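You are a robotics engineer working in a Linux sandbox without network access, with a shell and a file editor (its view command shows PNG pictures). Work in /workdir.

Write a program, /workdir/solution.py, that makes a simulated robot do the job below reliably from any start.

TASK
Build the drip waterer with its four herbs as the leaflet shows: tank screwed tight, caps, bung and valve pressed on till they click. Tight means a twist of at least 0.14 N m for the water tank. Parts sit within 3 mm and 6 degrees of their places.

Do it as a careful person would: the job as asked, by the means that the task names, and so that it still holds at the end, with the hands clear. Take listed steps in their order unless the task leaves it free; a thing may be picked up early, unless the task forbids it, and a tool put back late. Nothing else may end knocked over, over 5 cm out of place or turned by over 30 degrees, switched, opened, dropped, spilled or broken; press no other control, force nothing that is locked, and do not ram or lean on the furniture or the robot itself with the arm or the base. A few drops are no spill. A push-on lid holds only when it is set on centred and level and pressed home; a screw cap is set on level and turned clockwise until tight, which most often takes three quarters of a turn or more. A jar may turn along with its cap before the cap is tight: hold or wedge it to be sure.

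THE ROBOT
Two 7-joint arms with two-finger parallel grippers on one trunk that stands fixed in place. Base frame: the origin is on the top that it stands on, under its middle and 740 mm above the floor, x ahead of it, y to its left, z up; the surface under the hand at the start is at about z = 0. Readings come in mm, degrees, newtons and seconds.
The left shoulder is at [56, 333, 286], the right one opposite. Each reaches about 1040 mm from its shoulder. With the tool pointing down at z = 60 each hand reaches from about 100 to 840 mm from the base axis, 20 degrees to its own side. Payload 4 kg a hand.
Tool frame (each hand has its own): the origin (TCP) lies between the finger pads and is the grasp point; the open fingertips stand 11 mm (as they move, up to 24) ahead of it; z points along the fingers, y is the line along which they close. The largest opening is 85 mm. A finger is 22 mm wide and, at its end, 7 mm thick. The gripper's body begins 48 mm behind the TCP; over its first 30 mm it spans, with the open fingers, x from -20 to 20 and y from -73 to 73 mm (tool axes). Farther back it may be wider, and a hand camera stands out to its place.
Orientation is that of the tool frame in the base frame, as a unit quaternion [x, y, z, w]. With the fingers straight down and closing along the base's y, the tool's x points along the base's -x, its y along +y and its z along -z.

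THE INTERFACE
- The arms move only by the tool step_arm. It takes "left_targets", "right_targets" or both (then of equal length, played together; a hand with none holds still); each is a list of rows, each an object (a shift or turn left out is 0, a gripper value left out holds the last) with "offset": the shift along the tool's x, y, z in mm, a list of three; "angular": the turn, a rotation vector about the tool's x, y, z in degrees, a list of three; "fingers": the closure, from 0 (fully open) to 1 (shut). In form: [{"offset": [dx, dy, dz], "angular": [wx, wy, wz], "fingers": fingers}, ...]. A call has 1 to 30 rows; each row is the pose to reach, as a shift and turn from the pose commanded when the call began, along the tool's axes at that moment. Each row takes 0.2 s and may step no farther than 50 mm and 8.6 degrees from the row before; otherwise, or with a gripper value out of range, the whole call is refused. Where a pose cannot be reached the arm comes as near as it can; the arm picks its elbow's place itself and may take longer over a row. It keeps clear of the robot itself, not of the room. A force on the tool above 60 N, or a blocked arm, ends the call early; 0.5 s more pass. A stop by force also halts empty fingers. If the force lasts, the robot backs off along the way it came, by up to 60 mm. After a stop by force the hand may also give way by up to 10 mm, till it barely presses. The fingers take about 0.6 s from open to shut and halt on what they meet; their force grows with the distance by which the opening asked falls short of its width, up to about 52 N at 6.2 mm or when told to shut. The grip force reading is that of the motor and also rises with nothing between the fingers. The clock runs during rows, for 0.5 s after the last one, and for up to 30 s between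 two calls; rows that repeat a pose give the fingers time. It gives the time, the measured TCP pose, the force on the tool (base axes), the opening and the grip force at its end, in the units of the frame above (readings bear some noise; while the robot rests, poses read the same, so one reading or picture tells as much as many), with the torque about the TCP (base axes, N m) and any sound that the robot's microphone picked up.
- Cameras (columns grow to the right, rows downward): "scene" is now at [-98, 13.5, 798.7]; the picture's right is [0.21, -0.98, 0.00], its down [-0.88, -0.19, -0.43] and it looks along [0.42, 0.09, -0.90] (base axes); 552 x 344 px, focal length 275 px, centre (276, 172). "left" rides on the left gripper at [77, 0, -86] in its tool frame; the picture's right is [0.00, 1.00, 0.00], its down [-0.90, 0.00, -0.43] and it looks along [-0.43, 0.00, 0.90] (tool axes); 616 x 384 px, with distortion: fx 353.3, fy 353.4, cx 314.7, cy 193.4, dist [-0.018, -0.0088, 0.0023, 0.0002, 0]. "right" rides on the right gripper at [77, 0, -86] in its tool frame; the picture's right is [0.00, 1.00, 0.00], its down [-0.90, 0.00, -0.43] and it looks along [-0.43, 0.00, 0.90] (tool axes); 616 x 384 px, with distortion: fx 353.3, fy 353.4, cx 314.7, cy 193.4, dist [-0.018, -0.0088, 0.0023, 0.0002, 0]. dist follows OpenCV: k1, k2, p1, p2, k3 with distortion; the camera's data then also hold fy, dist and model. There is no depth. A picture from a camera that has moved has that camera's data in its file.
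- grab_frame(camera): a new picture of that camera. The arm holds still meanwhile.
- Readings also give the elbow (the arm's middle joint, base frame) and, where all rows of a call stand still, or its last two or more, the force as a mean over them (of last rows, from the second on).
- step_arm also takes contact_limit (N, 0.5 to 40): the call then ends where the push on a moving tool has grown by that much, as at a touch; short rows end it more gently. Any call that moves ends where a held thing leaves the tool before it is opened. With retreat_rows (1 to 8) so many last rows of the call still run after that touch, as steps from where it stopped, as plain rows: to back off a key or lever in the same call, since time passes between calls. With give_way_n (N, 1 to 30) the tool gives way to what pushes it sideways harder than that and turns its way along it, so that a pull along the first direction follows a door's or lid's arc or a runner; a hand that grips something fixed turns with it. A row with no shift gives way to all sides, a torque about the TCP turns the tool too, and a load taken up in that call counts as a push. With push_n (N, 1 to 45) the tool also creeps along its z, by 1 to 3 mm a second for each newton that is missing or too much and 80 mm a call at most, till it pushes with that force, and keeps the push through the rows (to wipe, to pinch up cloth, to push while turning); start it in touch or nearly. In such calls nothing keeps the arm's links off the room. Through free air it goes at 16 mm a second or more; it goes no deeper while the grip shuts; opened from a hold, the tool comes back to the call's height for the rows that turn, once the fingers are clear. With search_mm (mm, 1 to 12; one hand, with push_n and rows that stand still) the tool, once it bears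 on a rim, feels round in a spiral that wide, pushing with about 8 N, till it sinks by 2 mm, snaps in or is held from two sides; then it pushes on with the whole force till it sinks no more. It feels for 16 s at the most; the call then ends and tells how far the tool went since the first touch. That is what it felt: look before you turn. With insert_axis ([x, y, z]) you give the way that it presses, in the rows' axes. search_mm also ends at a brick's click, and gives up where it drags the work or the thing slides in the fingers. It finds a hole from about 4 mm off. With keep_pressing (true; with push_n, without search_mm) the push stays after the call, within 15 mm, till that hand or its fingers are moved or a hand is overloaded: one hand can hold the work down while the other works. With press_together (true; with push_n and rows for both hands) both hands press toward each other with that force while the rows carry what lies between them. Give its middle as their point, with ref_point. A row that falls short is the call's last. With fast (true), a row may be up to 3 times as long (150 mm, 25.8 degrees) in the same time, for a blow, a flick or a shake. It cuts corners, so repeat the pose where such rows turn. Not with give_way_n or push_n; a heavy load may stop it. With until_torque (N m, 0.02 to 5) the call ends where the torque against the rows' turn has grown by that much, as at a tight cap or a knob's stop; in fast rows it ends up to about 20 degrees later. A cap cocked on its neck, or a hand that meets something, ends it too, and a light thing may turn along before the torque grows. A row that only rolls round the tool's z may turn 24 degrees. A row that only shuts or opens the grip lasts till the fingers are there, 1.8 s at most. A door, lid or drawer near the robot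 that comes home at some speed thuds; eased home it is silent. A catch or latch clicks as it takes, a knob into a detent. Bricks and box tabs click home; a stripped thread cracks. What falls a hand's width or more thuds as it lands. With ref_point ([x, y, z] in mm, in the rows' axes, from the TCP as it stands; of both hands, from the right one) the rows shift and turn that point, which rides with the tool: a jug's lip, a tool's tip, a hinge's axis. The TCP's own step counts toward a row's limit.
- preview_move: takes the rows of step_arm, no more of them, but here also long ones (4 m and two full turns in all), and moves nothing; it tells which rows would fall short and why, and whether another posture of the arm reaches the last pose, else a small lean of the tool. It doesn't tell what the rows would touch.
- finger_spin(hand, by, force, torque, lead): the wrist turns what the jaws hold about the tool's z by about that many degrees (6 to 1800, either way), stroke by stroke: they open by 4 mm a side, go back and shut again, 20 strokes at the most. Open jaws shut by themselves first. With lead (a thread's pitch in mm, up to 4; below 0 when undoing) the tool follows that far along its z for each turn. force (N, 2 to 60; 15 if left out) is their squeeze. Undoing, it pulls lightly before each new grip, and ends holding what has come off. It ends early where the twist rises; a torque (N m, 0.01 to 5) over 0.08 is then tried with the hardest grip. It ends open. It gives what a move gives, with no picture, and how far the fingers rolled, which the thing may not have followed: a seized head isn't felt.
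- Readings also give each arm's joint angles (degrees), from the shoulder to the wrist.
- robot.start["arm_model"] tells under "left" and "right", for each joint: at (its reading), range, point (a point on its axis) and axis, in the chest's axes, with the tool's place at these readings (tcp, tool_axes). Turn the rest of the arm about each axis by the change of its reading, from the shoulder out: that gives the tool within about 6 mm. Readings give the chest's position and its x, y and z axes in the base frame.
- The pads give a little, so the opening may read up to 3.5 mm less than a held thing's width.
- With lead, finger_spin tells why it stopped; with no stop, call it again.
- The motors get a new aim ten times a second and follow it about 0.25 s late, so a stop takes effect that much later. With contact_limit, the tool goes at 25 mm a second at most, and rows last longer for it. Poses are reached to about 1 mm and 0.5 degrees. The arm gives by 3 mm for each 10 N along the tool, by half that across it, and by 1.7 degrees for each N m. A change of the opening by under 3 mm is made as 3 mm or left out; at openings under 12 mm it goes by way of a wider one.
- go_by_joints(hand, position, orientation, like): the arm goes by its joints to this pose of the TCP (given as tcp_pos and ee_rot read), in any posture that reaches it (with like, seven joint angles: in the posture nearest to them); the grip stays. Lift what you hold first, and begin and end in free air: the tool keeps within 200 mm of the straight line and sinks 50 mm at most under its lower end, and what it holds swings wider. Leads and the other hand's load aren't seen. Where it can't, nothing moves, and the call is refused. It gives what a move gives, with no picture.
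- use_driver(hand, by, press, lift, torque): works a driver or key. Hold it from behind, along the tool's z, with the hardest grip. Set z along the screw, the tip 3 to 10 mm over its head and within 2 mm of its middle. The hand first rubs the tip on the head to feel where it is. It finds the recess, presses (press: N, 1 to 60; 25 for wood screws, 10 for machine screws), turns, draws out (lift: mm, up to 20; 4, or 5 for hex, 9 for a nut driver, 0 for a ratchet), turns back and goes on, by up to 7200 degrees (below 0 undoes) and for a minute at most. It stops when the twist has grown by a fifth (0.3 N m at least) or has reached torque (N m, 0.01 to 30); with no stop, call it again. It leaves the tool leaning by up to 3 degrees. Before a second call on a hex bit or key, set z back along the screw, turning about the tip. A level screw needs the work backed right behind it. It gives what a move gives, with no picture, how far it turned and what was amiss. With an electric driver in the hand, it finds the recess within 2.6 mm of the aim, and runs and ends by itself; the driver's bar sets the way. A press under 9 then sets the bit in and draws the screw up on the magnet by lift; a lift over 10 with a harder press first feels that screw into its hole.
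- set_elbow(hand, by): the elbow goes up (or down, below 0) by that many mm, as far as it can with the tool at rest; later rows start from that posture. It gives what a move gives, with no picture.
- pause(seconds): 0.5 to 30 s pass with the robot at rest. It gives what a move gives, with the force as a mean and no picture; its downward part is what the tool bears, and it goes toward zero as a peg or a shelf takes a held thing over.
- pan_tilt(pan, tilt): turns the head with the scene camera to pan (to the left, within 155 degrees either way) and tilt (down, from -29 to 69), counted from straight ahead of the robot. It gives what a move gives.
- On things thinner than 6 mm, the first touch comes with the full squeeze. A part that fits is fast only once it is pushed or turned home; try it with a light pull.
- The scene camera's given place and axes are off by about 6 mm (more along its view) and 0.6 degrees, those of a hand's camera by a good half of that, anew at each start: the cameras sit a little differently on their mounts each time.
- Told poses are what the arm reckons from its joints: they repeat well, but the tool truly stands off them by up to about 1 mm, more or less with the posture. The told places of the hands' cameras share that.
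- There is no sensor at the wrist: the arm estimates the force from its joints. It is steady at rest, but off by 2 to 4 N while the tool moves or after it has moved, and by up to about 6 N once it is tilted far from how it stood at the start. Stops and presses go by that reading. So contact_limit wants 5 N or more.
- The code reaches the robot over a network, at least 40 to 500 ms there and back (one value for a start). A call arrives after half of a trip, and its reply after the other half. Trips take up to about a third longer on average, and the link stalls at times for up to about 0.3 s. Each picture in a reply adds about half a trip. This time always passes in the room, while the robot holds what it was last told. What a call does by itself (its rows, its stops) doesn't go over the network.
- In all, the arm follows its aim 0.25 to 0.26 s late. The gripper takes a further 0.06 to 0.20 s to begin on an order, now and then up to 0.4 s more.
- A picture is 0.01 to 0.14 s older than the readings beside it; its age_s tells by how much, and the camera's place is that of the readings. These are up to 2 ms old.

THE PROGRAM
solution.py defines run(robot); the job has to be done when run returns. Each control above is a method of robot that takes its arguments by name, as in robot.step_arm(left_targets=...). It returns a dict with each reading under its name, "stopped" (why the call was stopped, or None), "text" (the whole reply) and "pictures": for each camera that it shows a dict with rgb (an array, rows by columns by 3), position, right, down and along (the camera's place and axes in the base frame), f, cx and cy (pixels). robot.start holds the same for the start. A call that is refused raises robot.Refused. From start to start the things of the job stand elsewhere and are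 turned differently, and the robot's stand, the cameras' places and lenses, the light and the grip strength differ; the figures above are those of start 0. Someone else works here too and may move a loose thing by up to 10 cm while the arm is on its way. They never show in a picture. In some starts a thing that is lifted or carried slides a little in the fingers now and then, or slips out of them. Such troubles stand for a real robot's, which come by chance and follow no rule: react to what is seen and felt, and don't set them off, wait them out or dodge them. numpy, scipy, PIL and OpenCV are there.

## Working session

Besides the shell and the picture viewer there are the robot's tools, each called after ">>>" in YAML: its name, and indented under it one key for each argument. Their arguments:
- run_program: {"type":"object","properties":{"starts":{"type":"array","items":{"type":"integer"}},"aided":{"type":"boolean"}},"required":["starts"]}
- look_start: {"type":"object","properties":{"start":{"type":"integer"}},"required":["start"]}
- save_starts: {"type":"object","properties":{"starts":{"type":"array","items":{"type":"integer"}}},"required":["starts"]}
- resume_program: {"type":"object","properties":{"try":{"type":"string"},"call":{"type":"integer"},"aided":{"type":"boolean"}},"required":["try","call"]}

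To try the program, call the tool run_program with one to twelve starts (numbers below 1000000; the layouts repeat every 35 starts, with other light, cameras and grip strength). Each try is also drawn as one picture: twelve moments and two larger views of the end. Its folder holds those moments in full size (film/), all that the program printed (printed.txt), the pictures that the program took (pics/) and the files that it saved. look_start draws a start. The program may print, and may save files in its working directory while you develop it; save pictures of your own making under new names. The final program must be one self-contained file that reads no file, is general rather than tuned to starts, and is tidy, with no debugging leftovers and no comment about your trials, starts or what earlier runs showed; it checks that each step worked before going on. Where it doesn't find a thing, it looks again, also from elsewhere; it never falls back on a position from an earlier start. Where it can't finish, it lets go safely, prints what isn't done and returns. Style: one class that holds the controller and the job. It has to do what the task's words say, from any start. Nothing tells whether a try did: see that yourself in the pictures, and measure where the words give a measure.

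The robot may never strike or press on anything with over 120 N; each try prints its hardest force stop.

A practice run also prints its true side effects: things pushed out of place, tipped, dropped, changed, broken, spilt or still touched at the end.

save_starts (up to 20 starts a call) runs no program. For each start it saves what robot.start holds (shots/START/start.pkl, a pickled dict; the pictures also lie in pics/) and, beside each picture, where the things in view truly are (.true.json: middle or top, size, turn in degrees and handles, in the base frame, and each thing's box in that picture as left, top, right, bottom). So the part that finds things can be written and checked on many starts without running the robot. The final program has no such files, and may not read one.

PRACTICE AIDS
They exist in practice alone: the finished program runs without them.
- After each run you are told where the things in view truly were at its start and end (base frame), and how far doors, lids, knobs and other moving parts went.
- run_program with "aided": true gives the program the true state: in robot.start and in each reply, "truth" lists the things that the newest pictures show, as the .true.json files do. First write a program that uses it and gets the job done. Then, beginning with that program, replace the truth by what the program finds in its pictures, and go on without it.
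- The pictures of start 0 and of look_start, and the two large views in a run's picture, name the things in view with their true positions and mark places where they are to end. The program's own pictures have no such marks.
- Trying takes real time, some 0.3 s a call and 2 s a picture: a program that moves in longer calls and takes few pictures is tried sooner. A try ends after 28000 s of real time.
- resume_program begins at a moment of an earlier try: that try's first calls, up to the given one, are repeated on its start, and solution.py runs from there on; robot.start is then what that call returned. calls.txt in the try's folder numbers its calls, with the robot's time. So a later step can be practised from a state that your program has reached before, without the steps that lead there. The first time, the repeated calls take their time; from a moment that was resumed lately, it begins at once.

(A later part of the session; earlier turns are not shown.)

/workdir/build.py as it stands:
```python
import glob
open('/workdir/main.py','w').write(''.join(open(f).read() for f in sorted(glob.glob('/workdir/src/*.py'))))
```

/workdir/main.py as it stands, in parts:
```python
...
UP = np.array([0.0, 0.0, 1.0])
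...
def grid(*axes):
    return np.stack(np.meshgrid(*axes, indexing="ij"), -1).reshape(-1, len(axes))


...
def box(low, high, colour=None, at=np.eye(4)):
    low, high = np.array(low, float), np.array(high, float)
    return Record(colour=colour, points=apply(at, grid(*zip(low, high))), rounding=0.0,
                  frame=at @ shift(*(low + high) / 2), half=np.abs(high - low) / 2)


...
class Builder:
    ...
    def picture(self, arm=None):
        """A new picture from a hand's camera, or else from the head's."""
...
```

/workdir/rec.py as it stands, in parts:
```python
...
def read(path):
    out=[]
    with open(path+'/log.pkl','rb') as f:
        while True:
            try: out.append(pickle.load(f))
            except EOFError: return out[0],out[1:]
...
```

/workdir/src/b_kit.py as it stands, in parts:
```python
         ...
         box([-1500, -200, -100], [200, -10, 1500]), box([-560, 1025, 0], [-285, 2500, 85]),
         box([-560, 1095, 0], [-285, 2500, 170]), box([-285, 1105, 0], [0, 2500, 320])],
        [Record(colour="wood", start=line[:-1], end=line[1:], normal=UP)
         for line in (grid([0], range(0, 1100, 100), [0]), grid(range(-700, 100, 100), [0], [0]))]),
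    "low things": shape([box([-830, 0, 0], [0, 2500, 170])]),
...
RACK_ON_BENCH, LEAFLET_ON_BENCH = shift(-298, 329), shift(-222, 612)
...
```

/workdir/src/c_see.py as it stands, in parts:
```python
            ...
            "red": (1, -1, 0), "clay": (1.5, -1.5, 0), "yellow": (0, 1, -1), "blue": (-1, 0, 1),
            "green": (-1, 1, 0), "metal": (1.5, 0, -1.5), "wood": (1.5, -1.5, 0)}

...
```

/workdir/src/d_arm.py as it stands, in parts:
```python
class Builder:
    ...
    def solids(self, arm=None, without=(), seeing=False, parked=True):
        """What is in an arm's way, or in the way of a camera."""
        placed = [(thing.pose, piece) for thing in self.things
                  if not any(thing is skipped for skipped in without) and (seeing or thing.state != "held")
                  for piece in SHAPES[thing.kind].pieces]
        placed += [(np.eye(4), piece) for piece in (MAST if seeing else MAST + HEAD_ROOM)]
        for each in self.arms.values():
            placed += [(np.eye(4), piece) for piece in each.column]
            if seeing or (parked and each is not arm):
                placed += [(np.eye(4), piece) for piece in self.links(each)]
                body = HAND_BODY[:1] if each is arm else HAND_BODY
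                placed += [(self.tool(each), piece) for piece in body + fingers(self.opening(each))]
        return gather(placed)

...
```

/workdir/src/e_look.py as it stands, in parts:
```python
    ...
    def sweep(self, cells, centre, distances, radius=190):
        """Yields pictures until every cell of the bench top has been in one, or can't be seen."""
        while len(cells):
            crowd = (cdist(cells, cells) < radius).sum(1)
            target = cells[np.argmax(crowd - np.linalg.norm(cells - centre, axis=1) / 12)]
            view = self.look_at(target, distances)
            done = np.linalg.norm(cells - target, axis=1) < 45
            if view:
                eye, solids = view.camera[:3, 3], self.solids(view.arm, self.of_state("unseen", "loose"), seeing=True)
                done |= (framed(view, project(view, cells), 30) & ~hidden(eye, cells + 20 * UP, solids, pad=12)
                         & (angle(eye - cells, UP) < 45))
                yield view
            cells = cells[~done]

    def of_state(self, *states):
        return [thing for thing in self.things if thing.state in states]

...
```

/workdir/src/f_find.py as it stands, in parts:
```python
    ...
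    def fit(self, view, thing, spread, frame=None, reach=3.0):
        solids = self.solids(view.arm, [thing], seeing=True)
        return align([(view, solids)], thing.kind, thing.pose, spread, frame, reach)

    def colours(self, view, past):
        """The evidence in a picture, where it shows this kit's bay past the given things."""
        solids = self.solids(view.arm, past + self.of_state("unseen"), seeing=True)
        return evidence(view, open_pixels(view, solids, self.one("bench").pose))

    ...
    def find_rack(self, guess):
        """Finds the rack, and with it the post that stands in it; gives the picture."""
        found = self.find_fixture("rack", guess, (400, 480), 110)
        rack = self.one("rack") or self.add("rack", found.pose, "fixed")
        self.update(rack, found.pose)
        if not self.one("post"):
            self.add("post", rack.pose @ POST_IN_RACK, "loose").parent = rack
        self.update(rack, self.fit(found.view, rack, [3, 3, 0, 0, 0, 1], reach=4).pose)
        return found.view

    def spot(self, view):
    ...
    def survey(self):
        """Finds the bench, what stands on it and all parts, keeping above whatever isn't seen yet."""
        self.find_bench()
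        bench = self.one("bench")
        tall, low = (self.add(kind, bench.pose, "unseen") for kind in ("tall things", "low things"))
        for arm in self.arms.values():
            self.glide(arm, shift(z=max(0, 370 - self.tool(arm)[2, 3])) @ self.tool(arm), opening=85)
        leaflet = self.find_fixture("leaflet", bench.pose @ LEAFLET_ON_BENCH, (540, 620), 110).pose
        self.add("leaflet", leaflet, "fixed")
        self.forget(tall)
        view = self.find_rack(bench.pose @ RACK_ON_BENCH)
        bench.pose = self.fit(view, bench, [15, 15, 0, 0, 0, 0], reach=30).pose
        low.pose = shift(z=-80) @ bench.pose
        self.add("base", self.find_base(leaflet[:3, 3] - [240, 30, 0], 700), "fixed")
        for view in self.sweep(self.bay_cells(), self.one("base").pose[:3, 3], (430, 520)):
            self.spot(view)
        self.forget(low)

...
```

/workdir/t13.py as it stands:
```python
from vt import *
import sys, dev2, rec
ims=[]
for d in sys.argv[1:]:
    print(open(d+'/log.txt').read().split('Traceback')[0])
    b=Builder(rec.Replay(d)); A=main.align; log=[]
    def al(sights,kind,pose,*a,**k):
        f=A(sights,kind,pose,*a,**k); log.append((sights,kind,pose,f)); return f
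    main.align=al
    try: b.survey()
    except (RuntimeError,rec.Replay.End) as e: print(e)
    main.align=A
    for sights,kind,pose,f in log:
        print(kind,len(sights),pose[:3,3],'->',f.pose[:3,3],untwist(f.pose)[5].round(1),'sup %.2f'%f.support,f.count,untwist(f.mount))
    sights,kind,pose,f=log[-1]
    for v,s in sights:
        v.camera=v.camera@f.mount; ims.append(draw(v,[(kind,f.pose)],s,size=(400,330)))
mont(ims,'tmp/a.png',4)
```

View /workdir/tmp/a.png

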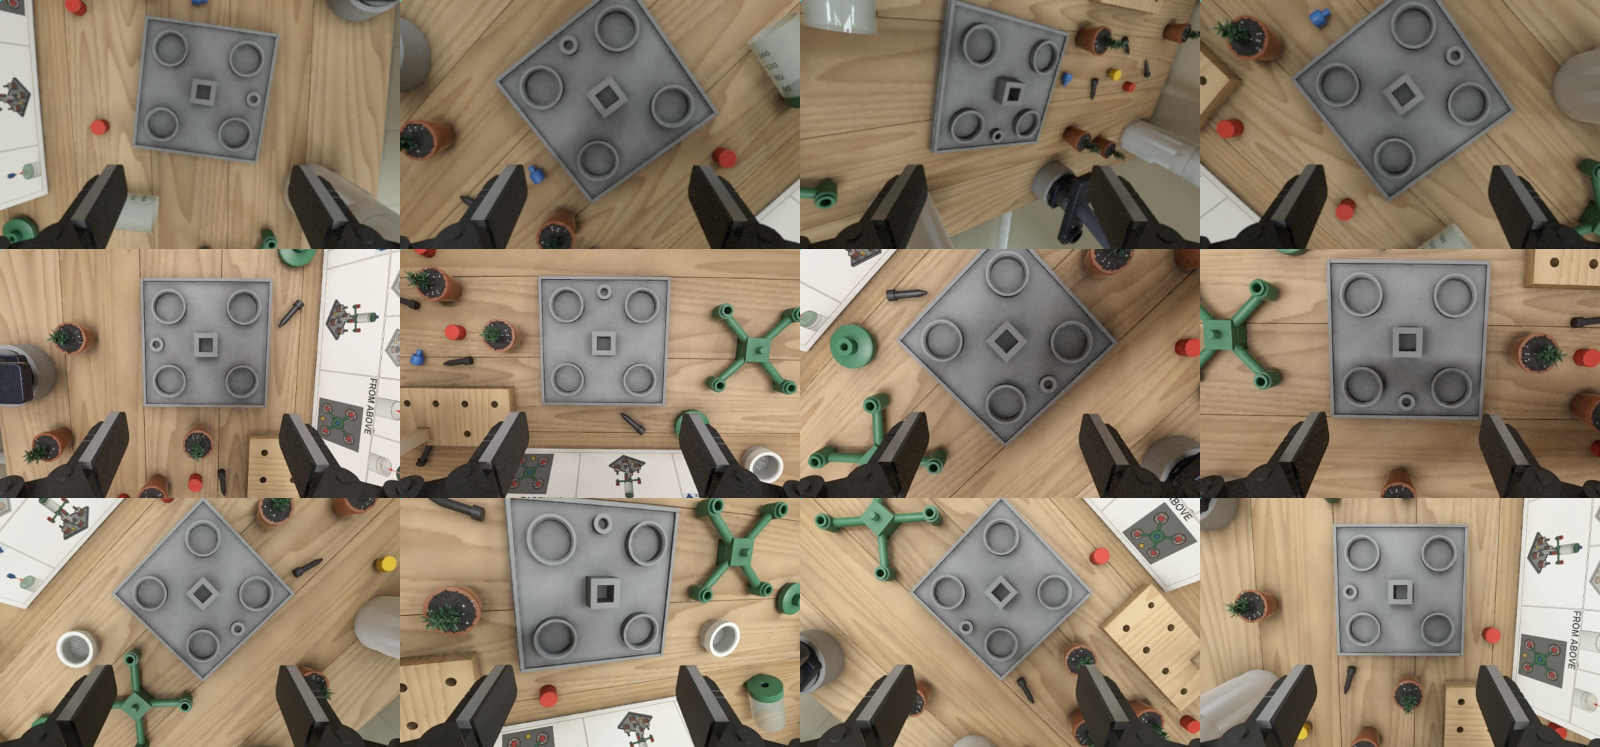

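```bash
cd /workdir; cat > ed.py <<'EOF'
def sub(path, old, new):
    path='/workdir/'+path; s=open(path).read(); assert s.count(old)==1,(path,old,s.count(old)); open(path,'w').write(s.replace(old,new))
def between(path, a, b, new):
    path='/workdir/'+path; s=open(path).read(); i=s.index(a); j=s.index(b,i) if b else len(s); open(path,'w').write(s[:i]+new+s[j:])
EOF
python3 - <<'EOF'
from ed import *
sub('src/d_arm.py','and (seeing or thing.state != "held")','and thing.state != ("unseen" if seeing else "held")')
sub('src/f_find.py','past + self.of_state("unseen")','past')
sub('src/e_look.py','self.solids(view.arm, self.of_state("unseen", "loose"), seeing=True)','self.solids(view.arm, self.of_state("loose"), seeing=True)')
EOF
python3 build.py; OMP_NUM_THREADS=1 python3 t13.py runs/017_start0 runs/017_start2 runs/017_start5 | grep -v '^  \['
```

```text
25 go_by_joints
rack 1 [ 430.7 -104.8    0. ] -> [ 431.1 -104.9    0. ] -0.6 sup 0.81 27 [0. 0. 0. 0. 0. 0.]
bench 1 [ 730. -430.    0.] -> [ 730.7 -428.3    0. ] 0.0 sup 0.97 105 [0. 0. 0. 0. 0. 0.]
base 1 [239.  164.7   0. ] -> [241.  161.4   0. ] 81.9 sup 0.93 634 [0. 0. 0. 0. 0. 0.]
base 4 [241.  161.4   0. ] -> [243.  162.1   0. ] 81.9 sup 0.93 2727 [-1.8 -0.2  1.4 -0.1 -0.1 -0. ]

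24 go_by_joints
rack 1 [ 435.8 -207.3    0. ] -> [ 435.  -206.9    0. ] -0.5 sup 1.00 27 [0. 0. 0. 0. 0. 0.]
bench 1 [ 730. -540.    0.] -> [ 729.1 -527.1    0. ] 0.0 sup 0.69 126 [0. 0. 0. 0. 0. 0.]
base 1 [307.7  52.8   0. ] -> [310.4  49.3   0. ] -0.5 sup 0.59 634 [0. 0. 0. 0. 0. 0.]
base 4 [310.4  49.3   0. ] -> [309.1  50.3   0. ] -0.5 sup 1.00 2728 [ 0.1 -0.8 -7.2 -0.1 -0.2 -0.1]

21 go_by_joints
rack 1 [ 437.4 -405.1    0. ] -> [ 438.  -404.7    0. ] -0.4 sup 0.81 27 [0. 0. 0. 0. 0. 0.]
bench 1 [ 730. -720.    0.] -> [ 736.7 -720.     0. ] 0.0 sup 0.98 57 [0. 0. 0. 0. 0. 0.]
base 1 [ 310.8 -149.8    0. ] -> [ 311.  -146.6    0. ] -0.1 sup 1.00 631 [0. 0. 0. 0. 0. 0.]
base 4 [ 311.  -146.6    0. ] -> [ 308.4 -150.2    0. ] 0.1 sup 0.99 2656 [ 4.2 -0.5  0.4  0.   0.  -0.1]
```

```bash
cd /workdir; python3 - <<'EOF'
from ed import *
sub('src/f_find.py','''        view = self.find_rack(bench.pose @ RACK_ON_BENCH)
        bench.pose = self.fit(view, bench, [15, 15, 0, 0, 0, 0], reach=30).pose
''','''        self.find_rack(bench.pose @ RACK_ON_BENCH)
''')
sub('src/f_find.py','''        return found.view
''','')
sub('src/f_find.py','stands in it; gives the picture.','stands in it.')
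sub('src/b_kit.py','''box([-285, 1105, 0], [0, 2500, 320])],
        [Record(colour="wood", start=line[:-1], end=line[1:], normal=UP)
         for line in (grid([0], range(0, 1100, 100), [0]), grid(range(-700, 100, 100), [0], [0]))]),''','''box([-285, 1105, 0], [0, 2500, 320])]),''')
sub('src/c_see.py',', "wood": (1.5, -1.5, 0)}','}')
EOF
python3 build.py
```

```text
(no output)
```

>>> run_program:
  starts: [0,2,5]
  aided: true

```text
start 0: the program ran to its end; ended at 803 s after 391 calls; force stops 0; side effects: none; picture: runs/018_start0/film.png
truly, at the start (base frame, mm): waterer base middle [243.0, 163.0, 22.0], turned -98.0 degrees; square post middle [462.0, -155.0, 79.0], turned -90.0 degrees; pipe cross middle [167.0, 487.0, 21.0], turned 109.0 degrees; potted herb middle [117.0, -36.0, 42.0], turned -41.0 degrees; dripper middle [312.0, -156.0, 6.0], turned 143.0 degrees; potted herb middle [65.0, -156.0, 42.0], turned -113.0 degrees; dripper middle [468.0, -231.0, 6.0], turned 121.0 degrees; potted herb middle [324.0, -9.0, 42.0], turned -53.0 degrees; dripper middle [219.0, -79.0, 6.0], turned 105.0 degrees; potted herb middle [353.0, -325.0, 42.0], turned -171.0 degrees; dripper middle [262.0, -277.0, 6.0], turned -58.0 degrees; tank strainer middle [533.0, 544.0, 16.0], turned 127.0 degrees; tank lid middle [574.0, 410.0, 15.0], turned 69.0 degrees; dripper cap middle [217.0, -212.0, 10.0], turned -57.0 degrees; dripper cap middle [442.0, 28.0, 10.0], turned 162.0 degrees; dripper cap middle [414.0, 219.0, 10.0], turned -141.0 degrees
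truly, at the end (base frame, mm): 
FAILED 15  t 802.8 cpu 96

start 2: the program ran to its end; ended at 654 s after 277 calls; force stops 0; side effects: drip nozzle1 is still touched; picture: runs/018_start2/film.png
truly, at the start (base frame, mm): waterer base middle [309.0, 50.0, 22.0], turned -90.0 degrees; square post middle [462.0, -255.0, 79.0], turned -90.0 degrees; pipe cross middle [317.0, 294.0, 21.0], turned -1.0 degrees; potted herb middle [52.0, -116.0, 42.0], turned -7.0 degrees; dripper middle [446.0, 100.0, 6.0], turned 139.0 degrees; potted herb middle [104.0, 59.0, 42.0], turned -163.0 degrees; dripper middle [240.0, -286.0, 6.0], turned 160.0 degrees; potted herb middle [298.0, -108.0, 42.0], turned -82.0 degrees; dripper middle [342.0, -200.0, 6.0], turned -171.0 degrees; potted herb middle [222.0, -205.0, 42.0], turned -166.0 degrees; dripper middle [508.0, -273.0, 6.0], turned 59.0 degrees; tank strainer middle [517.0, 329.0, 16.0], turned 4.0 degrees; tank lid middle [450.0, 203.0, 15.0], turned -87.0 degrees; dripper cap middle [323.0, -349.0, 10.0], turned 6.0 degrees; dripper cap middle [158.0, -239.0, 10.0], turned -15.0 degrees; dripper cap middle [292.0, -196.0, 10.0], turned 108.0 degrees
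truly, at the end (base frame, mm): waterer base middle [309.0, 50.0, 22.0], turned -90.0 degrees; square post middle [309.0, 50.0, 91.0], turned -90.0 degrees; pipe cross middle [309.0, 50.0, 169.0], turned 1.0 degrees; potted herb middle [367.0, -8.0, 58.0], turned 10.0 degrees; dripper middle [446.0, 100.0, 6.0], turned 139.0 degrees; potted herb middle [251.0, 107.0, 58.0], turned -148.0 degrees; dripper middle [320.0, -84.0, 385.0], turned 175.0 degrees; potted herb middle [366.0, 109.0, 58.0], turned -53.0 degrees; dripper middle [342.0, -200.0, 6.0], turned -171.0 degrees; potted herb middle [252.0, -8.0, 58.0], turned 149.0 degrees; dripper middle [508.0, -273.0, 6.0], turned 59.0 degrees; tank strainer middle [517.0, 329.0, 16.0], turned 4.0 degrees; tank lid middle [450.0, 203.0, 15.0], turned -87.0 degrees; dripper cap middle [323.0, -349.0, 10.0], turned 6.0 degrees; dripper cap middle [158.0, -239.0, 10.0], turned -15.0 degrees; dripper cap middle [292.0, -196.0, 10.0], turned 108.0 degrees
FAILED 7  t 652.8 cpu 87

start 5: the program ran to its end; ended at 509 s after 201 calls; force stops 0; side effects: none; picture: runs/018_start5/film.png
truly, at the start (base frame, mm): waterer base middle [309.0, -150.0, 22.0], turned -90.0 degrees; square post middle [462.0, -455.0, 79.0], turned -90.0 degrees; pipe cross middle [256.0, 59.0, 21.0], turned -87.0 degrees; potted herb middle [87.0, -171.0, 42.0], turned 117.0 degrees; dripper middle [219.0, -302.0, 6.0], turned 162.0 degrees; potted herb middle [250.0, -408.0, 42.0], turned -4.0 degrees; dripper middle [497.0, -527.0, 6.0], turned 129.0 degrees; potted herb middle [322.0, -310.0, 42.0], turned 118.0 degrees; dripper middle [223.0, -569.0, 6.0], turned 9.0 degrees; potted herb middle [331.0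, -464.0, 42.0], turned -76.0 degrees; dripper middle [331.0, -553.0, 6.0], turned 5.0 degrees; tank strainer middle [391.0, 57.0, 16.0], turned -51.0 degrees; tank lid middle [333.0, 218.0, 15.0], turned 81.0 degrees; dripper cap middle [384.0, -553.0, 10.0], turned 1.0 degrees; dripper cap middle [459.0, -220.0, 10.0], turned 60.0 degrees; dripper cap middle [589.0, -394.0, 10.0], turned -65.0 degrees
truly, at the end (base frame, mm): waterer base middle [309.0, -150.0, 22.0], turned -90.0 degrees; square post middle [309.0, -150.0, 91.0], turned 0.0 degrees; pipe cross middle [309.0, -150.0, 169.0], turned 180.0 degrees; potted herb middle [251.0, -92.0, 58.0], turned 87.0 degrees; dripper middle [219.0, -302.0, 6.0], turned 162.0 degrees; potted herb middle [250.0, -207.0, 58.0], turned 71.0 degrees; dripper middle [497.0, -527.0, 6.0], turned 129.0 degrees; potted herb middle [368.0, -207.0, 58.0], turned 132.0 degrees; dripper middle [223.0, -569.0, 6.0], turned 9.0 degrees; potted herb middle [367.0, -91.0, 58.0], turned 29.0 degrees; dripper middle [331.0, -553.0, 6.0], turned 5.0 degrees; tank strainer middle [391.0, 57.0, 16.0], turned -51.0 degrees; tank lid middle [333.0, 218.0, 15.0], turned 81.0 degrees; dripper cap middle [384.0, -553.0, 10.0], turned 1.0 degrees; dripper cap middle [459.0, -220.0, 10.0], turned 60.0 degrees; dripper cap middle [589.0, -394.0, 10.0], turned -65.0 degrees
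FAILED 7  t 507.7 cpu 168
```

```bash
cd /workdir; cut -c1-230 runs/018_start0/log.txt
```

```text
  [15] find_rack rack sup 0.81 n 27 ch [ 0.7 -0.3  0.   0.   0.  -0.5] at [ 431.3 -105.    15.5] err None None
things [] 23 bench [ 272.6 -277.7]
== 0 bung call 93 t 224.2 cpu 33
  [95] confirm bung sup 0.98 n 46 ch [0.3 0.8 0.  0.  0.  0. ] at [ 254.3 -123.9   12.5] err None None
  [99] learn_grip bung sup 0.54 n 48 ch [0.6 0.1 0.  0.  0.  0. ] at [ 255.6 -124.    12.5] err None None
  [102] fit_held bung sup 0.98 n 48 ch [-0.3  0.2 -0.1 -0.   0.   0. ] at [165.4 170.8  57.9] err None None
  [102] held bung slide [ 0.  0. -0.  0.  0. -0.] err None None
  [102] locate base sup 0.95 n 609 ch [-0.6  0.3  0.   0.   0.   0. ] at [242.8 162.8  22. ] err [-0.2 -0.2  0. ] (-98.0, 0)
   [104] stopped in row 5 (right hand): the force on the tool changed by as much as was asked; the commanded pose now lies on the row's line, as far along as the tool got
    left 7.7 | t 248.1 right [165.7, 173.9, 62.4] F [-0.8, 0.4, 0.5] M [0.14, 0.13, -0.12] o 24.1
  [106] fit_held bung sup 1.00 n 47 ch [-0.2  0.1 -0.2  0.   0.  -0. ] at [165.2 172.   44.5] err None None
  [106] held bung slide [ 0.  0. -0.  0.  0. -0.] err None None
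  [106] locate base sup 0.94 n 576 ch [-0.1  0.   0.   0.   0.  -0. ] at [242.8 162.9  22. ] err [-0.2 -0.1  0. ] (-98.0, 0)
   [108] stopped in row 5 (right hand): the force on the tool changed by as much as was asked; the commanded pose now lies on the row's line, as far along as the tool got
    left 7.8 | t 252.4 right [165.7, 173.8, 62.5] F [-1.0, 0.0, 1.3] M [0.12, -0.01, -0.14] o 24.1
   [109] the right tool went since the first touch: [-0.9, -3.8, -1.1]
   [109] stopped in row 6 (right hand): it sank and bears again, or is held from two sides; the commanded pose is now the measured one
    searched, left 6.4 | t 259.4 right [164.4, 169.9, 61.1] F [-0.5, -0.5, 0.4] M [0.21, 0.04, -0.05] o 23.5
    pressed 15, left 5.7 | t 261.2 right [164.6, 170.6, 60.4] F [-0.5, -5.6, 15.7] M [0.09, 0.09, -0.11] o 23.5
    pressed 30, left 4.8 | t 263.1 right [164.4, 170.3, 59.5] F [-0.5, -10.3, 30.6] M [-0.08, 0.07, -0.11] o 23.5
   [112] heard: snap
    pressed 45, left -6.2 | t 265.0 right [165.3, 174.0, 48.4] F [2.7, -5.8, 39.4] M [0.21, 0.38, -0.06] o 23.5
  [115] install bung sup 1.00 n 41 ch [-0.   0.5  0.1  0.1 -0.1  0. ] at [165.6 174.5  31.1] err None None
== 1 herb call 115 t 268.7 cpu 36
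  [118] confirm herb sup 0.88 n 128 ch [-0.   1.1  0.   0.   0.   0. ] at [323.8  -9.5  41.5] err [-0.2 -0.5 -0.5] (-53.0, 0)
  [122] learn_grip herb sup 0.58 n 172 ch [ 0.3 -0.3  0.   0.   0.   0. ] at [324.3  -9.9  41.5] err [ 0.3  0.1 -0.5] (-54.0, 0)
  [125] fit_held herb sup 0.76 n 174 ch [-0.3  0.5 -0.2 -0.1  0.   0.1] at [308.6 212.1  91.9] err [ 0.6  0.1 -0.1] (-32.0, 0)
  [125] held herb slide [ 0. -0.  0.  0. -0. -0.] err [ 0.2  0.5 -0.2] 0
  [125] locate base sup 0.95 n 354 ch [0.5 0.5 0.  0.  0.  0.1] at [243.3 163.3  22. ] err [0.3 0.3 0. ] (-98.0, 0)
    left 0.0 | t 290.2 right [309.0, 213.2, 65.9] F [1.1, -0.4, 3.5] M [0.09, 0.41, -0.18] o 49.3
  [130] install herb sup 0.92 n 126 ch [ 0.4 -0.7 -0.6  0.8 -0.3  0. ] at [309.3 211.8  56.9] err [ 0.3 -0.2 -1.1] (-31.0, 0)
== 2 herb call 130 t 293.1 cpu 39
  [134] confirm herb sup 0.83 n 140 ch [-0.  0.  0.  0.  0.  0.] at [117.1 -36.3  41.5] err [ 0.1 -0.3 -0.5] (-41.0, 0)
  [138] learn_grip herb sup 0.65 n 167 ch [0.3 0.  0.  0.  0.  0. ] at [117.6 -36.4  41.5] err [ 0.6  0.6 -0.5] (-41.0, 0)
  [141] fit_held herb sup 0.81 n 164 ch [ 0.3  0.2 -0.2 -0.   0.1 -0. ] at [293.1  97.6  91.2] err [ 1.1 -0.4  0.2] (-94.0, 0)
  [141] held herb slide [ 0.  0.  0. -0.  0. -0.] err [ 1.2 -0.2  0.4] 0
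  [141] locate base sup 0.78 n 253 ch [ 1.1 -0.8  0.   0.   0.  -0.1] at [244.3 162.5  22. ] err [ 1.3 -0.5  0. ] (-98.0, 0)
    left 0.1 | t 318.2 right [294.4, 96.5, 64.0] F [-1.2, -1.3, 5.3] M [0.18, -0.05, -0.12] o 49.6
  [146] install herb sup 0.92 n 118 ch [-0.8 -0.  -0.7  0.1 -0.1  0. ] at [292.7  96.8  56.8] err [-0.3 -0.2 -1.2] (-94.0, 0)
== 3 herb call 146 t 321.2 cpu 43
  [151] confirm herb sup 0.64 n 129 ch [1.  0.2 0.  0.  0.  0. ] at [ 354.5 -325.3   41.5] err [ 1.5 -0.3 -0.5] (-171.0, 0)
  [155] learn_grip herb sup 0.47 n 171 ch [-0.1  0.2  0.   0.   0.   0. ] at [ 354.5 -325.    41.5] err [ 0.5 -0.  -0.5] (-171.0, 0)
  [159] fit_held herb sup 0.72 n 171 ch [-1.5  0.  -0.7  0.   0.   0. ] at [178.1 111.9  91.9] err [ 0.1 -0.1 -0.1] (-44.0, 0)
  [159] held herb slide [ 0.  0.  0.  0. -0. -0.] err [ 0.2  1.2 -0.5] 0
  [159] locate base sup 0.84 n 385 ch [-1.3  0.1  0.   0.   0.   0.2] at [243.1 162.6  22. ] err [ 0.1 -0.4  0. ] (-98.0, 0)
    left 0.0 | t 349.6 right [177.6, 112.9, 65.6] F [-0.4, -0.8, 4.2] M [0.04, 0.13, -0.07] o 49.3
  [164] install herb sup 0.91 n 124 ch [-0.3 -1.9 -0.6  0.9 -0.   0. ] at [177.2 111.3  56.9] err [ 0.2 -0.7 -1.1] (-44.0, 0)
== 4 herb call 164 t 352.7 cpu 46
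  [168] confirm herb sup 0.68 n 158 ch [1.  0.8 0.  0.  0.  0. ] at [  66.  -156.6   41.5] err [ 1.  -0.6 -0.5] (-113.0, 0)
  [172] learn_grip herb sup 0.56 n 219 ch [ 0.3 -1.2  0.   0.   0.   0. ] at [  65.9 -157.2   41.5] err [ 0.9 -1.2 -0.5] (-113.0, 0)
  [176] fit_held herb sup 0.73 n 204 ch [ 0.3  0.4 -0.6 -0.  -0.1  0.1] at [194.8 228.8  92.6] err [-0.2 -0.2  0.6] (179.0, 0)
  [176] held herb slide [ 0.  0. -0. -0. -0. -0.] err [-0.7 -0.4  0.1] 0
  [176] locate base sup 1.00 n 26 ch [-0.8 -0.2  0.   0.   0.  -0.1] at [242.2 162.3  22. ] err [-0.8 -0.7  0. ] (-98.0, 0)
    left -0.1 | t 380.2 right [196.5, 226.9, 64.4] F [-2.6, -2.4, 5.7] M [-0.04, -0.32, -0.26] o 49.3
  [181] install herb sup 0.90 n 181 ch [ 1.2  0.  -0.1  0.2 -0.2  0. ] at [194.2 227.9  57.4] err [ 0.2 -1.1 -0.6] (178.0, 0)
== 5 post call 181 t 384.0 cpu 49
  [185] confirm post sup 0.40 n 111 ch [ 4.  -2.4  0.   0.   0.  -4.3] at [ 461.4 -154.7   79. ] err [-0.6  0.3 -0. ] (-90.0, 0)
  [189] learn_grip post sup 0.67 n 90 ch [ 3.6 -1.1  0.   0.   0.   0. ] at [ 465.  -155.4   79. ] err [ 3.  -0.4  0. ] (-95.0, 0)
  [193] fit_held post sup 0.62 n 86 ch [-0.4 -0.4 -0.6  0.   0.3 -0.1] at [241.9 159.8 138.5] err [-0.1 -0.2 -0.5] (-8.0, 0)
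  [193] held post slide [ 0. -0.  0.  0. -0. -0.] err [ 0.8  2.4 -0.7] 0
  [193] locate base sup 0.84 n 262 ch [1.1 0.3 0.  0.  0.  0.1] at [243.3 162.7  22. ] err [ 0.3 -0.3  0. ] (-98.0, 0)
   [195] stopped in row 5 (right hand): the force on the tool changed by as much as was asked; the commanded pose now lies on the row's line, as far along as the tool got
    left 28.1 | t 409.5 right [241.8, 159.7, 185.9] F [-0.1, -1.0, 1.6] M [0.16, 0.17, -0.08] o 20.1
  [197] fit_held post sup 0.71 n 87 ch [-0.2 -0.4 -0.4  0.1  0.4 -0.1] at [241.8 160.4 127.2] err [-0.2  0.4  0.2] (-8.0, 0)
  [197] held post slide [ 0. -0.  0.  0. -0. -0.] err [0.7 2.7 0.3] 0
  [197] locate base sup 0.75 n 235 ch [-0.1  0.1  0.   0.   0.  -0. ] at [243.2 162.7  22. ] err [ 0.2 -0.3  0. ] (-98.0, 0)
   [199] stopped in row 4 (right hand): the force on the tool changed by as much as was asked; the commanded pose now lies on the row's line, as far along as the tool got
    left 28.1 | t 413.6 right [242.1, 159.4, 185.9] F [0.8, -0.8, 1.4] M [0.02, 0.32, -0.02] o 20.1
   [200] the right tool went since the first touch: [1.7, 4.5, -28.0]
   [200] stopped in row 6 (right hand): it sank and bears again, or is held from two sides; the commanded pose is now the measured one
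    searched, left -0.2 | t 424.0 right [243.7, 164.2, 157.6] F [0.3, -1.7, 1.0] M [0.16, 0.25, -0.24] o 20.1
  [203] install post sup 0.50 n 132 ch [-0.2  1.3 -3.9  2.9 -0.5  0.1] at [243.  164.1  87.1] err [-0.   1.1 -3.9] (-8.0, 0)
  [203] locate post sup 0.41 n 136 ch [-0.5  0.8  0.   0.   0.   0.1] at [242.7 163.5  91. ] err [-0.3  0.5  0. ] (-8.0, 0)
== 6 cross call 203 t 427.1 cpu 52
  [207] confirm cross sup 0.97 n 436 ch [-0.9 -0.2  0.   0.   0.   0.7] at [167.  485.9  21. ] err [ 0.  -1.1  0. ] (109.0, 0)
  [211] learn_grip cross sup 0.75 n 311 ch [0.1 0.5 0.  0.  0.  0. ] at [167.3 486.4  21. ] err [ 0.3 -0.6  0. ] (109.0, 0)
  [215] fit_held cross sup 0.89 n 310 ch [-0.1 -0.6  0.1  0.1 -0.1  0. ] at [242.1 162.2 207.7] err [ 0.1 -0.8  0.7] (172.0, 0)
  [215] held cross slide [ 0.  0.  0.  0. -0.  0.] err [0.3 0.4 0.1] 0
  [215] locate base sup 0.91 n 92 ch [-0.1 -1.2  0.   0.   0.  -0.3] at [243.1 161.5  22. ] err [ 0.1 -1.5  0. ] (-98.0, 0)
    left -0.4 | t 454.7 right [245.2, 162.2, 188.0] F [-1.2, -1.5, 3.3] M [0.17, -0.27, -0.27] o 38.1
  [220] install cross sup 0.86 n 341 ch [ 0.5 -0.9  1.3  0.2 -0.1 -0.2] at [243.1 161.4 170.3] err [ 0.1 -1.6  1.3] (172.0, 0)
  [220] locate cross sup 0.86 n 339 ch [ 0.6 -0.8  0.   0.   0.  -0.2] at [243.2 161.5 169. ] err [ 0.2 -1.5  0. ] (172.0, 0)
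== 7 dripper call 220 t 457.9 cpu 56
  [223] confirm dripper sup 1.00 n 60 ch [0.3 0.1 0.  0.  0.  0.3] at [ 312.5 -155.5    6.2] err [0.5 0.5 0.2] (143.0, 86)
  [227] learn_grip dripper sup 0.91 n 34 ch [-0.3 -0.3  0.   0.   0.   0. ] at [ 312.  -155.7    6.2] err [0.  0.3 0.2] (141.0, 86)
  [232] fit_held dripper sup 0.83 n 29 ch [-0.4 -1.  -0.4  0.2 -0.1  0.6] at [309.2 209.2 228.3] err [ 0.2 -0.8 -0.7] (-114.0, 1)
  [232] held dripper slide [0. 0. 0. 0. 0. 0.] err [0.9 0.1 0.5] 1
  [232] locate cross sup 0.95 n 233 ch [-0.5  0.1  0.   0.   0.   0. ] at [242.6 161.7 169. ] err [-0.4 -1.3  0. ] (172.0, 0)
    left 10.4 | t 489.0 right [325.0, 197.5, 205.5] F [-2.0, -0.9, 2.8] M [-0.04, -0.47, -0.62] o 14.3
  [237] install dripper sup 0.96 n 25 ch [ 1.  -0.8  3.9  0.1  0.8  0. ] at [309.4 209.9 171.6] err [ 1.4 -2.1  3.6] (-110.0, 0)
== 8 dripper call 237 t 492.1 cpu 59
  [241] confirm dripper sup 0.98 n 64 ch [0.6 0.7 0.  0.  0.  0.7] at [219.8 -79.8   6.2] err [ 0.8 -0.8  0.2] (105.0, 86)
  [245] learn_grip dripper sup 0.73 n 78 ch [-0.7 -0.4  0.   0.   0.   0. ] at [219.1 -79.9   6.2] err [ 0.1 -0.9  0.2] (103.0, 86)
  [249] fit_held dripper sup 0.99 n 76 ch [ 0.2 -0.2 -0.4 -0.   0.   0.1] at [292.1  96.7 229.5] err [ 1.1 -0.3 -0.5] (143.0, 2)
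  [249] held dripper slide [-0.  0.  0. -0.  0. -0.] err [ 0.5 -0.9 -0.8] 2
  [249] locate cross sup 0.96 n 366 ch [0.1 0.6 0.  0.  0.  0. ] at [242.8 162.2 169. ] err [-0.2 -0.8  0. ] (172.0, 0)
    left 10.5 | t 520.6 right [283.8, 78.4, 209.4] F [-0.1, 0.7, 2.3] M [-0.13, 0.06, -0.13] o 14.3
  [254] install dripper sup 0.92 n 25 ch [-0.4  0.3 -1.8 -0.1 -0.1  0. ] at [291.4  96.8 165.9] err [ 0.4  0.8 -2.1] (150.0, 0)
== 9 dripper call 254 t 523.9 cpu 62
  [261] confirm dripper sup 0.95 n 65 ch [-0.8  0.4  0.   0.   0.  -3.3] at [ 467.9 -230.4    6.2] err [-0.1  0.6  0.2] (121.0, 86)
  [265] learn_grip dripper sup 0.72 n 78 ch [1.8 0.  0.  0.  0.  0. ] at [ 469.2 -229.7    6.2] err [1.2 0.3 0.2] (120.0, 86)
   REFUSED go_by_joints it found no way there; nothing moved
  [272] fit_held dripper sup 0.95 n 81 ch [ 0.3 -0.5 -0.6  0.   0.1  0. ] at [176.1 114.6 229.6] err [-0.9  1.6 -1.4] (68.0, 1)
  [272] held dripper slide [-0. -0.  0. -0. -0. -0.] err [ 0.4 -0.2 -1.9] 1
  [272] locate cross sup 0.70 n 219 ch [ 1.8 -0.9  0.   0.   0.  -1.2] at [244.5 161.3 169. ] err [ 1.5 -1.7  0. ] (170.0, 0)
    left 10.0 | t 572.2 right [194.2, 101.3, 206.2] F [-2.2, -1.7, 3.3] M [-0.12, -0.58, -0.75] o 14.3
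  [277] install dripper sup 0.96 n 27 ch [-0.5  0.9 -1.3  1.  -0.2  0. ] at [177.2 114.6 166.4] err [ 0.2  0.6 -1.6] (66.0, 0)
== 10 dripper call 277 t 575.4 cpu 64
  [283] confirm dripper sup 0.72 n 58 ch [-0.2  0.3  0.   0.   0.  -2.6] at [ 262.2 -276.8    6.2] err [0.2 0.2 0.2] (-58.0, 86)
  [287] learn_grip dripper sup 0.79 n 24 ch [-1.2 -0.3  0.   0.   0.   0. ] at [ 261.  -277.2    6.2] err [-1.  -0.2  0.2] (-57.0, 85)
  [292] fit_held dripper sup 0.32 n 22 ch [-0.1  0.6 -0.2 -0.  -0.1  0.4] at [ 253.  -105.4   51.4] err [0.  2.6 0.4] (180.0, 85)
  [292] held dripper slide [-6.9  1.  -0.2 -0.   3.3  0. ] err [ 0.6 -4.9 -1.5] 85
  [298] confirm dripper sup 1.00 n 62 ch [-0.7 -0.8  0.   0.   0.   0.1] at [ 252.3 -105.9    6.2] err [ 0.3 -1.9  0.2] (180.0, 86)
  [302] learn_grip dripper sup 0.68 n 38 ch [ 0.3 -0.3  0.   0.   0.   0. ] at [ 252.8 -106.1    6.2] err [-0.2 -1.1  0.2] (177.0, 86)
  [307] fit_held dripper sup 0.89 n 38 ch [ 1.  -0.   0.3  0.2  0.1  0.8] at [195.1 225.5 225. ] err [-2.9 -1.5 -6. ] (-52.0, 2)
  [307] held dripper slide [-0. -0.  0.  0.  0. -0.] err [-1.   1.1 -1.5] 2
  [307] locate cross sup 0.94 n 170 ch [-2.6  0.9  0.   0.   0.   0.9] at [241.9 162.2 169. ] err [-1.1 -0.8  0. ] (171.0, 0)
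    left 10.8 | t 643.6 left [206.7, 244.2, 205.5] F [1.1, -0.2, -0.4] M [0.23, 0.17, -0.01] o 15.0
  [312] install dripper sup 0.84 n 25 ch [0.  1.9 6.1 0.1 1.1 0. ] at [193.4 230.2 173.8] err [-0.6  1.2  5.8] (-58.0, 0)
== 11 cap call 312 t 646.7 cpu 69
  [316] confirm cap sup 0.90 n 51 ch [-0.2 -0.3  0.   0.   0.   0. ] at [ 215.8 -213.7   10. ] err [-1.2 -1.7 -0. ] (-57.0, 0)
  [320] learn_grip cap sup 0.52 n 58 ch [-3.   0.2  0.   0.   0.   0. ] at [ 212.8 -213.5   10. ] err [-3.2 -1.5 -0. ] (-58.0, 0)
  [323] fit_held cap sup 0.80 n 56 ch [ 0.9 -0.4 -1.1 -0.  -0.  -0. ] at [304.  207.  217.5] err [-2.  -5.  -5.5] (68.0, 0)
  [323] held cap slide [ 4.2 -0.1 -3.5  0.  -2.7  0. ] err [4.1 1.6 3.8] 0
  [323] locate cross sup 0.97 n 86 ch [ 1.4 -0.9  0.   0.   0.   0.1] at [243.3 161.3 169. ] err [ 0.3 -1.7  0. ] (172.0, 0)
   [325] stopped in row 6 (left hand): the force on the tool changed by as much as was asked; the commanded pose now lies on the row's line, as far along as the tool got
    left 10.8 | t 677.0 left [306.9, 210.2, 211.7] F [0.3, -0.6, 0.3] M [0.2, -0.05, -0.03] o 24.5
    pressed 15, left 4.2 | t 678.8 left [309.4, 209.9, 205.1] F [3.6, 2.7, 11.6] M [0.28, -0.18, 0.15] o 24.5
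    pressed 30, left -5.9 | t 680.7 left [311.8, 210.0, 194.9] F [4.4, 6.4, 23.4] M [0.36, -0.52, 0.11] o 24.5
    pressed 45, left -17.9 | t 682.6 left [313.2, 209.9, 182.9] F [7.3, 7.7, 36.5] M [0.17, -0.32, 0.11] o 24.5
   [329] heard: thud
  [331] install cap sup 0.11 n 63 ch [ 4.4 -2.7  3.7  0.3 -0.1  0. ] at [313.8 207.3 192.5] err [ 22.8  69.3 166.5] (-127.0, 180)
== 12 cap call 331 t 687.0 cpu 73
  [335] confirm cap sup 0.94 n 51 ch [-0.1  0.6  0.   0.   0.   0. ] at [ 532.3 -194.5   10. ] err [  90.3 -222.5    0. ] (162.0, 0)
  [339] learn_grip cap sup 0.55 n 60 ch [ 0.1 -1.8  0.   0.   0.   0. ] at [ 532.4 -196.1   10. ] err [  90.4 -224.1   -0. ] (162.0, 0)
  [343] fit_held cap sup 0.62 n 60 ch [-1.1  0.4  1.   0.1 -0.2  0.1] at [293.1  93.5 225.7] err [  2.1 -44.5 199.7] (-127.0, 180)
  [343] held cap slide [-2.9 -0.2  4.   0.  -1.7  0. ] err [ -1.6 -39.9 193.6] 180
  [343] locate cross sup 0.89 n 83 ch [-1.2  0.4  0.   0.   0.  -0.2] at [242.2 161.7 169. ] err [-0.8 -1.3  0. ] (171.0, 0)
    left -2.2 | t 720.4 left [293.9, 95.2, 206.2] F [-0.4, -0.5, -0.8] M [-0.1, 0.08, 0.08] o 24.8
    pressed 15, left -14.9 | t 722.2 left [296.0, 92.8, 193.6] F [1.2, -4.5, 8.4] M [0.08, -0.01, 0.11] o 24.8
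    pressed 30, left -24.5 | t 724.1 left [299.8, 88.8, 184.0] F [4.7, -5.9, 26.2] M [0.04, 0.18, -0.01] o 24.5
   [348] heard: snap
    pressed 45, left -34.5 | t 726.0 left [301.8, 86.8, 174.0] F [7.0, -6.5, 38.9] M [0.24, -0.11, 0.03] o 24.8
   [349] left hand out of reach, approached as far as the arm can: row 1 (row 1: the arm can't take that pose from this posture; short by 0.0 mm and 4.0 degrees)
  [351] install cap sup 1.00 n 58 ch [ 0.1  1.8 -2.4  0.4 -0.4  0. ] at [290.7  97.3 186.4] err [ -0.3 -40.7 160.4] (-127.0, 180)
== 13 cap call 351 t 730.2 cpu 77
  [355] confirm cap sup 1.00 n 51 ch [0.2 0.2 0.  0.  0.  0. ] at [413.7 217.2  10. ] err [-0.3 -1.8  0. ] (-141.0, 0)
  [359] learn_grip cap sup 0.48 n 44 ch [-0.3 -1.3  0.   0.   0.   0. ] at [413.3 215.7  10. ] err [ 0.3 -1.3  0. ] (-141.0, 0)
  [363] fit_held cap sup 0.45 n 65 ch [-1.1  1.5 -0.5 -0.1  0.   0. ] at [171.1 108.5 231.3] err [-5.9 -4.5  7.3] (120.0, 0)
  [363] held cap slide [-8.4 -1.1  9.4  0.   0.2 -0. ] err [ 3.5  7.2 -9.3] 0
  [363] locate cross sup 0.81 n 124 ch [0.3 0.8 0.  0.  0.  1.5] at [242.4 162.5 169. ] err [-0.6 -0.5  0. ] (173.0, 0)
    left -0.1 | t 757.9 left [174.1, 103.7, 214.1] F [-0.9, -1.2, 2.0] M [0.02, 0.17, 0.17] o 24.8
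    pressed 15, left -6.1 | t 759.7 left [173.4, 101.9, 208.1] F [-4.2, -4.1, 11.5] M [0.02, 0.21, 0.15] o 24.8
    pressed 30, left -15.8 | t 761.6 left [172.5, 99.1, 198.5] F [-11.1, -7.0, 24.1] M [0.19, 0.18, 0.22] o 24.8
    pressed 45, left -27.8 | t 763.4 left [170.3, 97.3, 186.5] F [-18.9, -9.0, 36.3] M [0.3, 0.45, 0.36] o 24.8
   [369] heard: thud
  [371] install cap sup 0.06 n 47 ch [-0.2  0.1  0.2 -0.  -0.3  0. ] at [177.3 112.4 189. ] err None None
== 14 cap call 371 t 767.6 cpu 80
  [375] confirm cap sup 0.96 n 51 ch [-0.  -0.7  0.   0.   0.   0. ] at [441.   27.4  10. ] err None None
  [379] learn_grip cap sup 0.52 n 58 ch [-2.6  0.1  0.   0.   0.   0. ] at [439.   27.6  10. ] err None None
  [383] fit_held cap sup 0.76 n 59 ch [-0.  -0.3  0.2 -0.  -0.1  0. ] at [192.  229.8 221.4] err None None
  [383] held cap slide [-0.  0. -0. -0. -0. -0.] err None None
  [383] locate cross sup 0.91 n 191 ch [-1.5 -1.3  0.   0.   0.  -0.5] at [240.9 161.2 169. ] err None None
    left -0.4 | t 793.2 left [194.7, 226.7, 204.4] F [-1.2, -0.3, -1.4] M [-0.05, 0.04, 0.07] o 24.5
    pressed 15, left -9.9 | t 795.0 left [192.5, 228.4, 194.9] F [-5.1, 5.9, 12.1] M [0.08, 0.02, 0.07] o 24.5
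   [387] heard: snap
    pressed 30, left -16.7 | t 796.9 left [191.7, 230.2, 188.1] F [-9.3, 11.3, 27.5] M [0.18, -0.17, 0.09] o 24.5
    pressed 45, left -26.8 | t 798.8 left [191.9, 232.7, 178.0] F [-9.6, 14.9, 33.2] M [0.77, -0.29, 0.17] o 24.5
   [389] left hand out of reach, approached as far as the arm can: row 1 (row 1: the arm can't take that pose from this posture; short by 0.0 mm and 3.0 degrees)
  [391] install cap sup 1.00 n 45 ch [-0.4  1.9 -3.   0.   0.   0. ] at [190.9 228.5 185.8] err None None
== 15 tank call 391 t 802.8 cpu 82
the tank is out of reach
== 15 tank call 391 t 802.8 cpu 85
the tank is out of reach
== 15 tank call 391 t 802.8 cpu 88
the tank is out of reach
== 15 tank call 391 t 802.8 cpu 90
the tank is out of reach
== 15 tank call 391 t 802.8 cpu 93
the tank is out of reach
```

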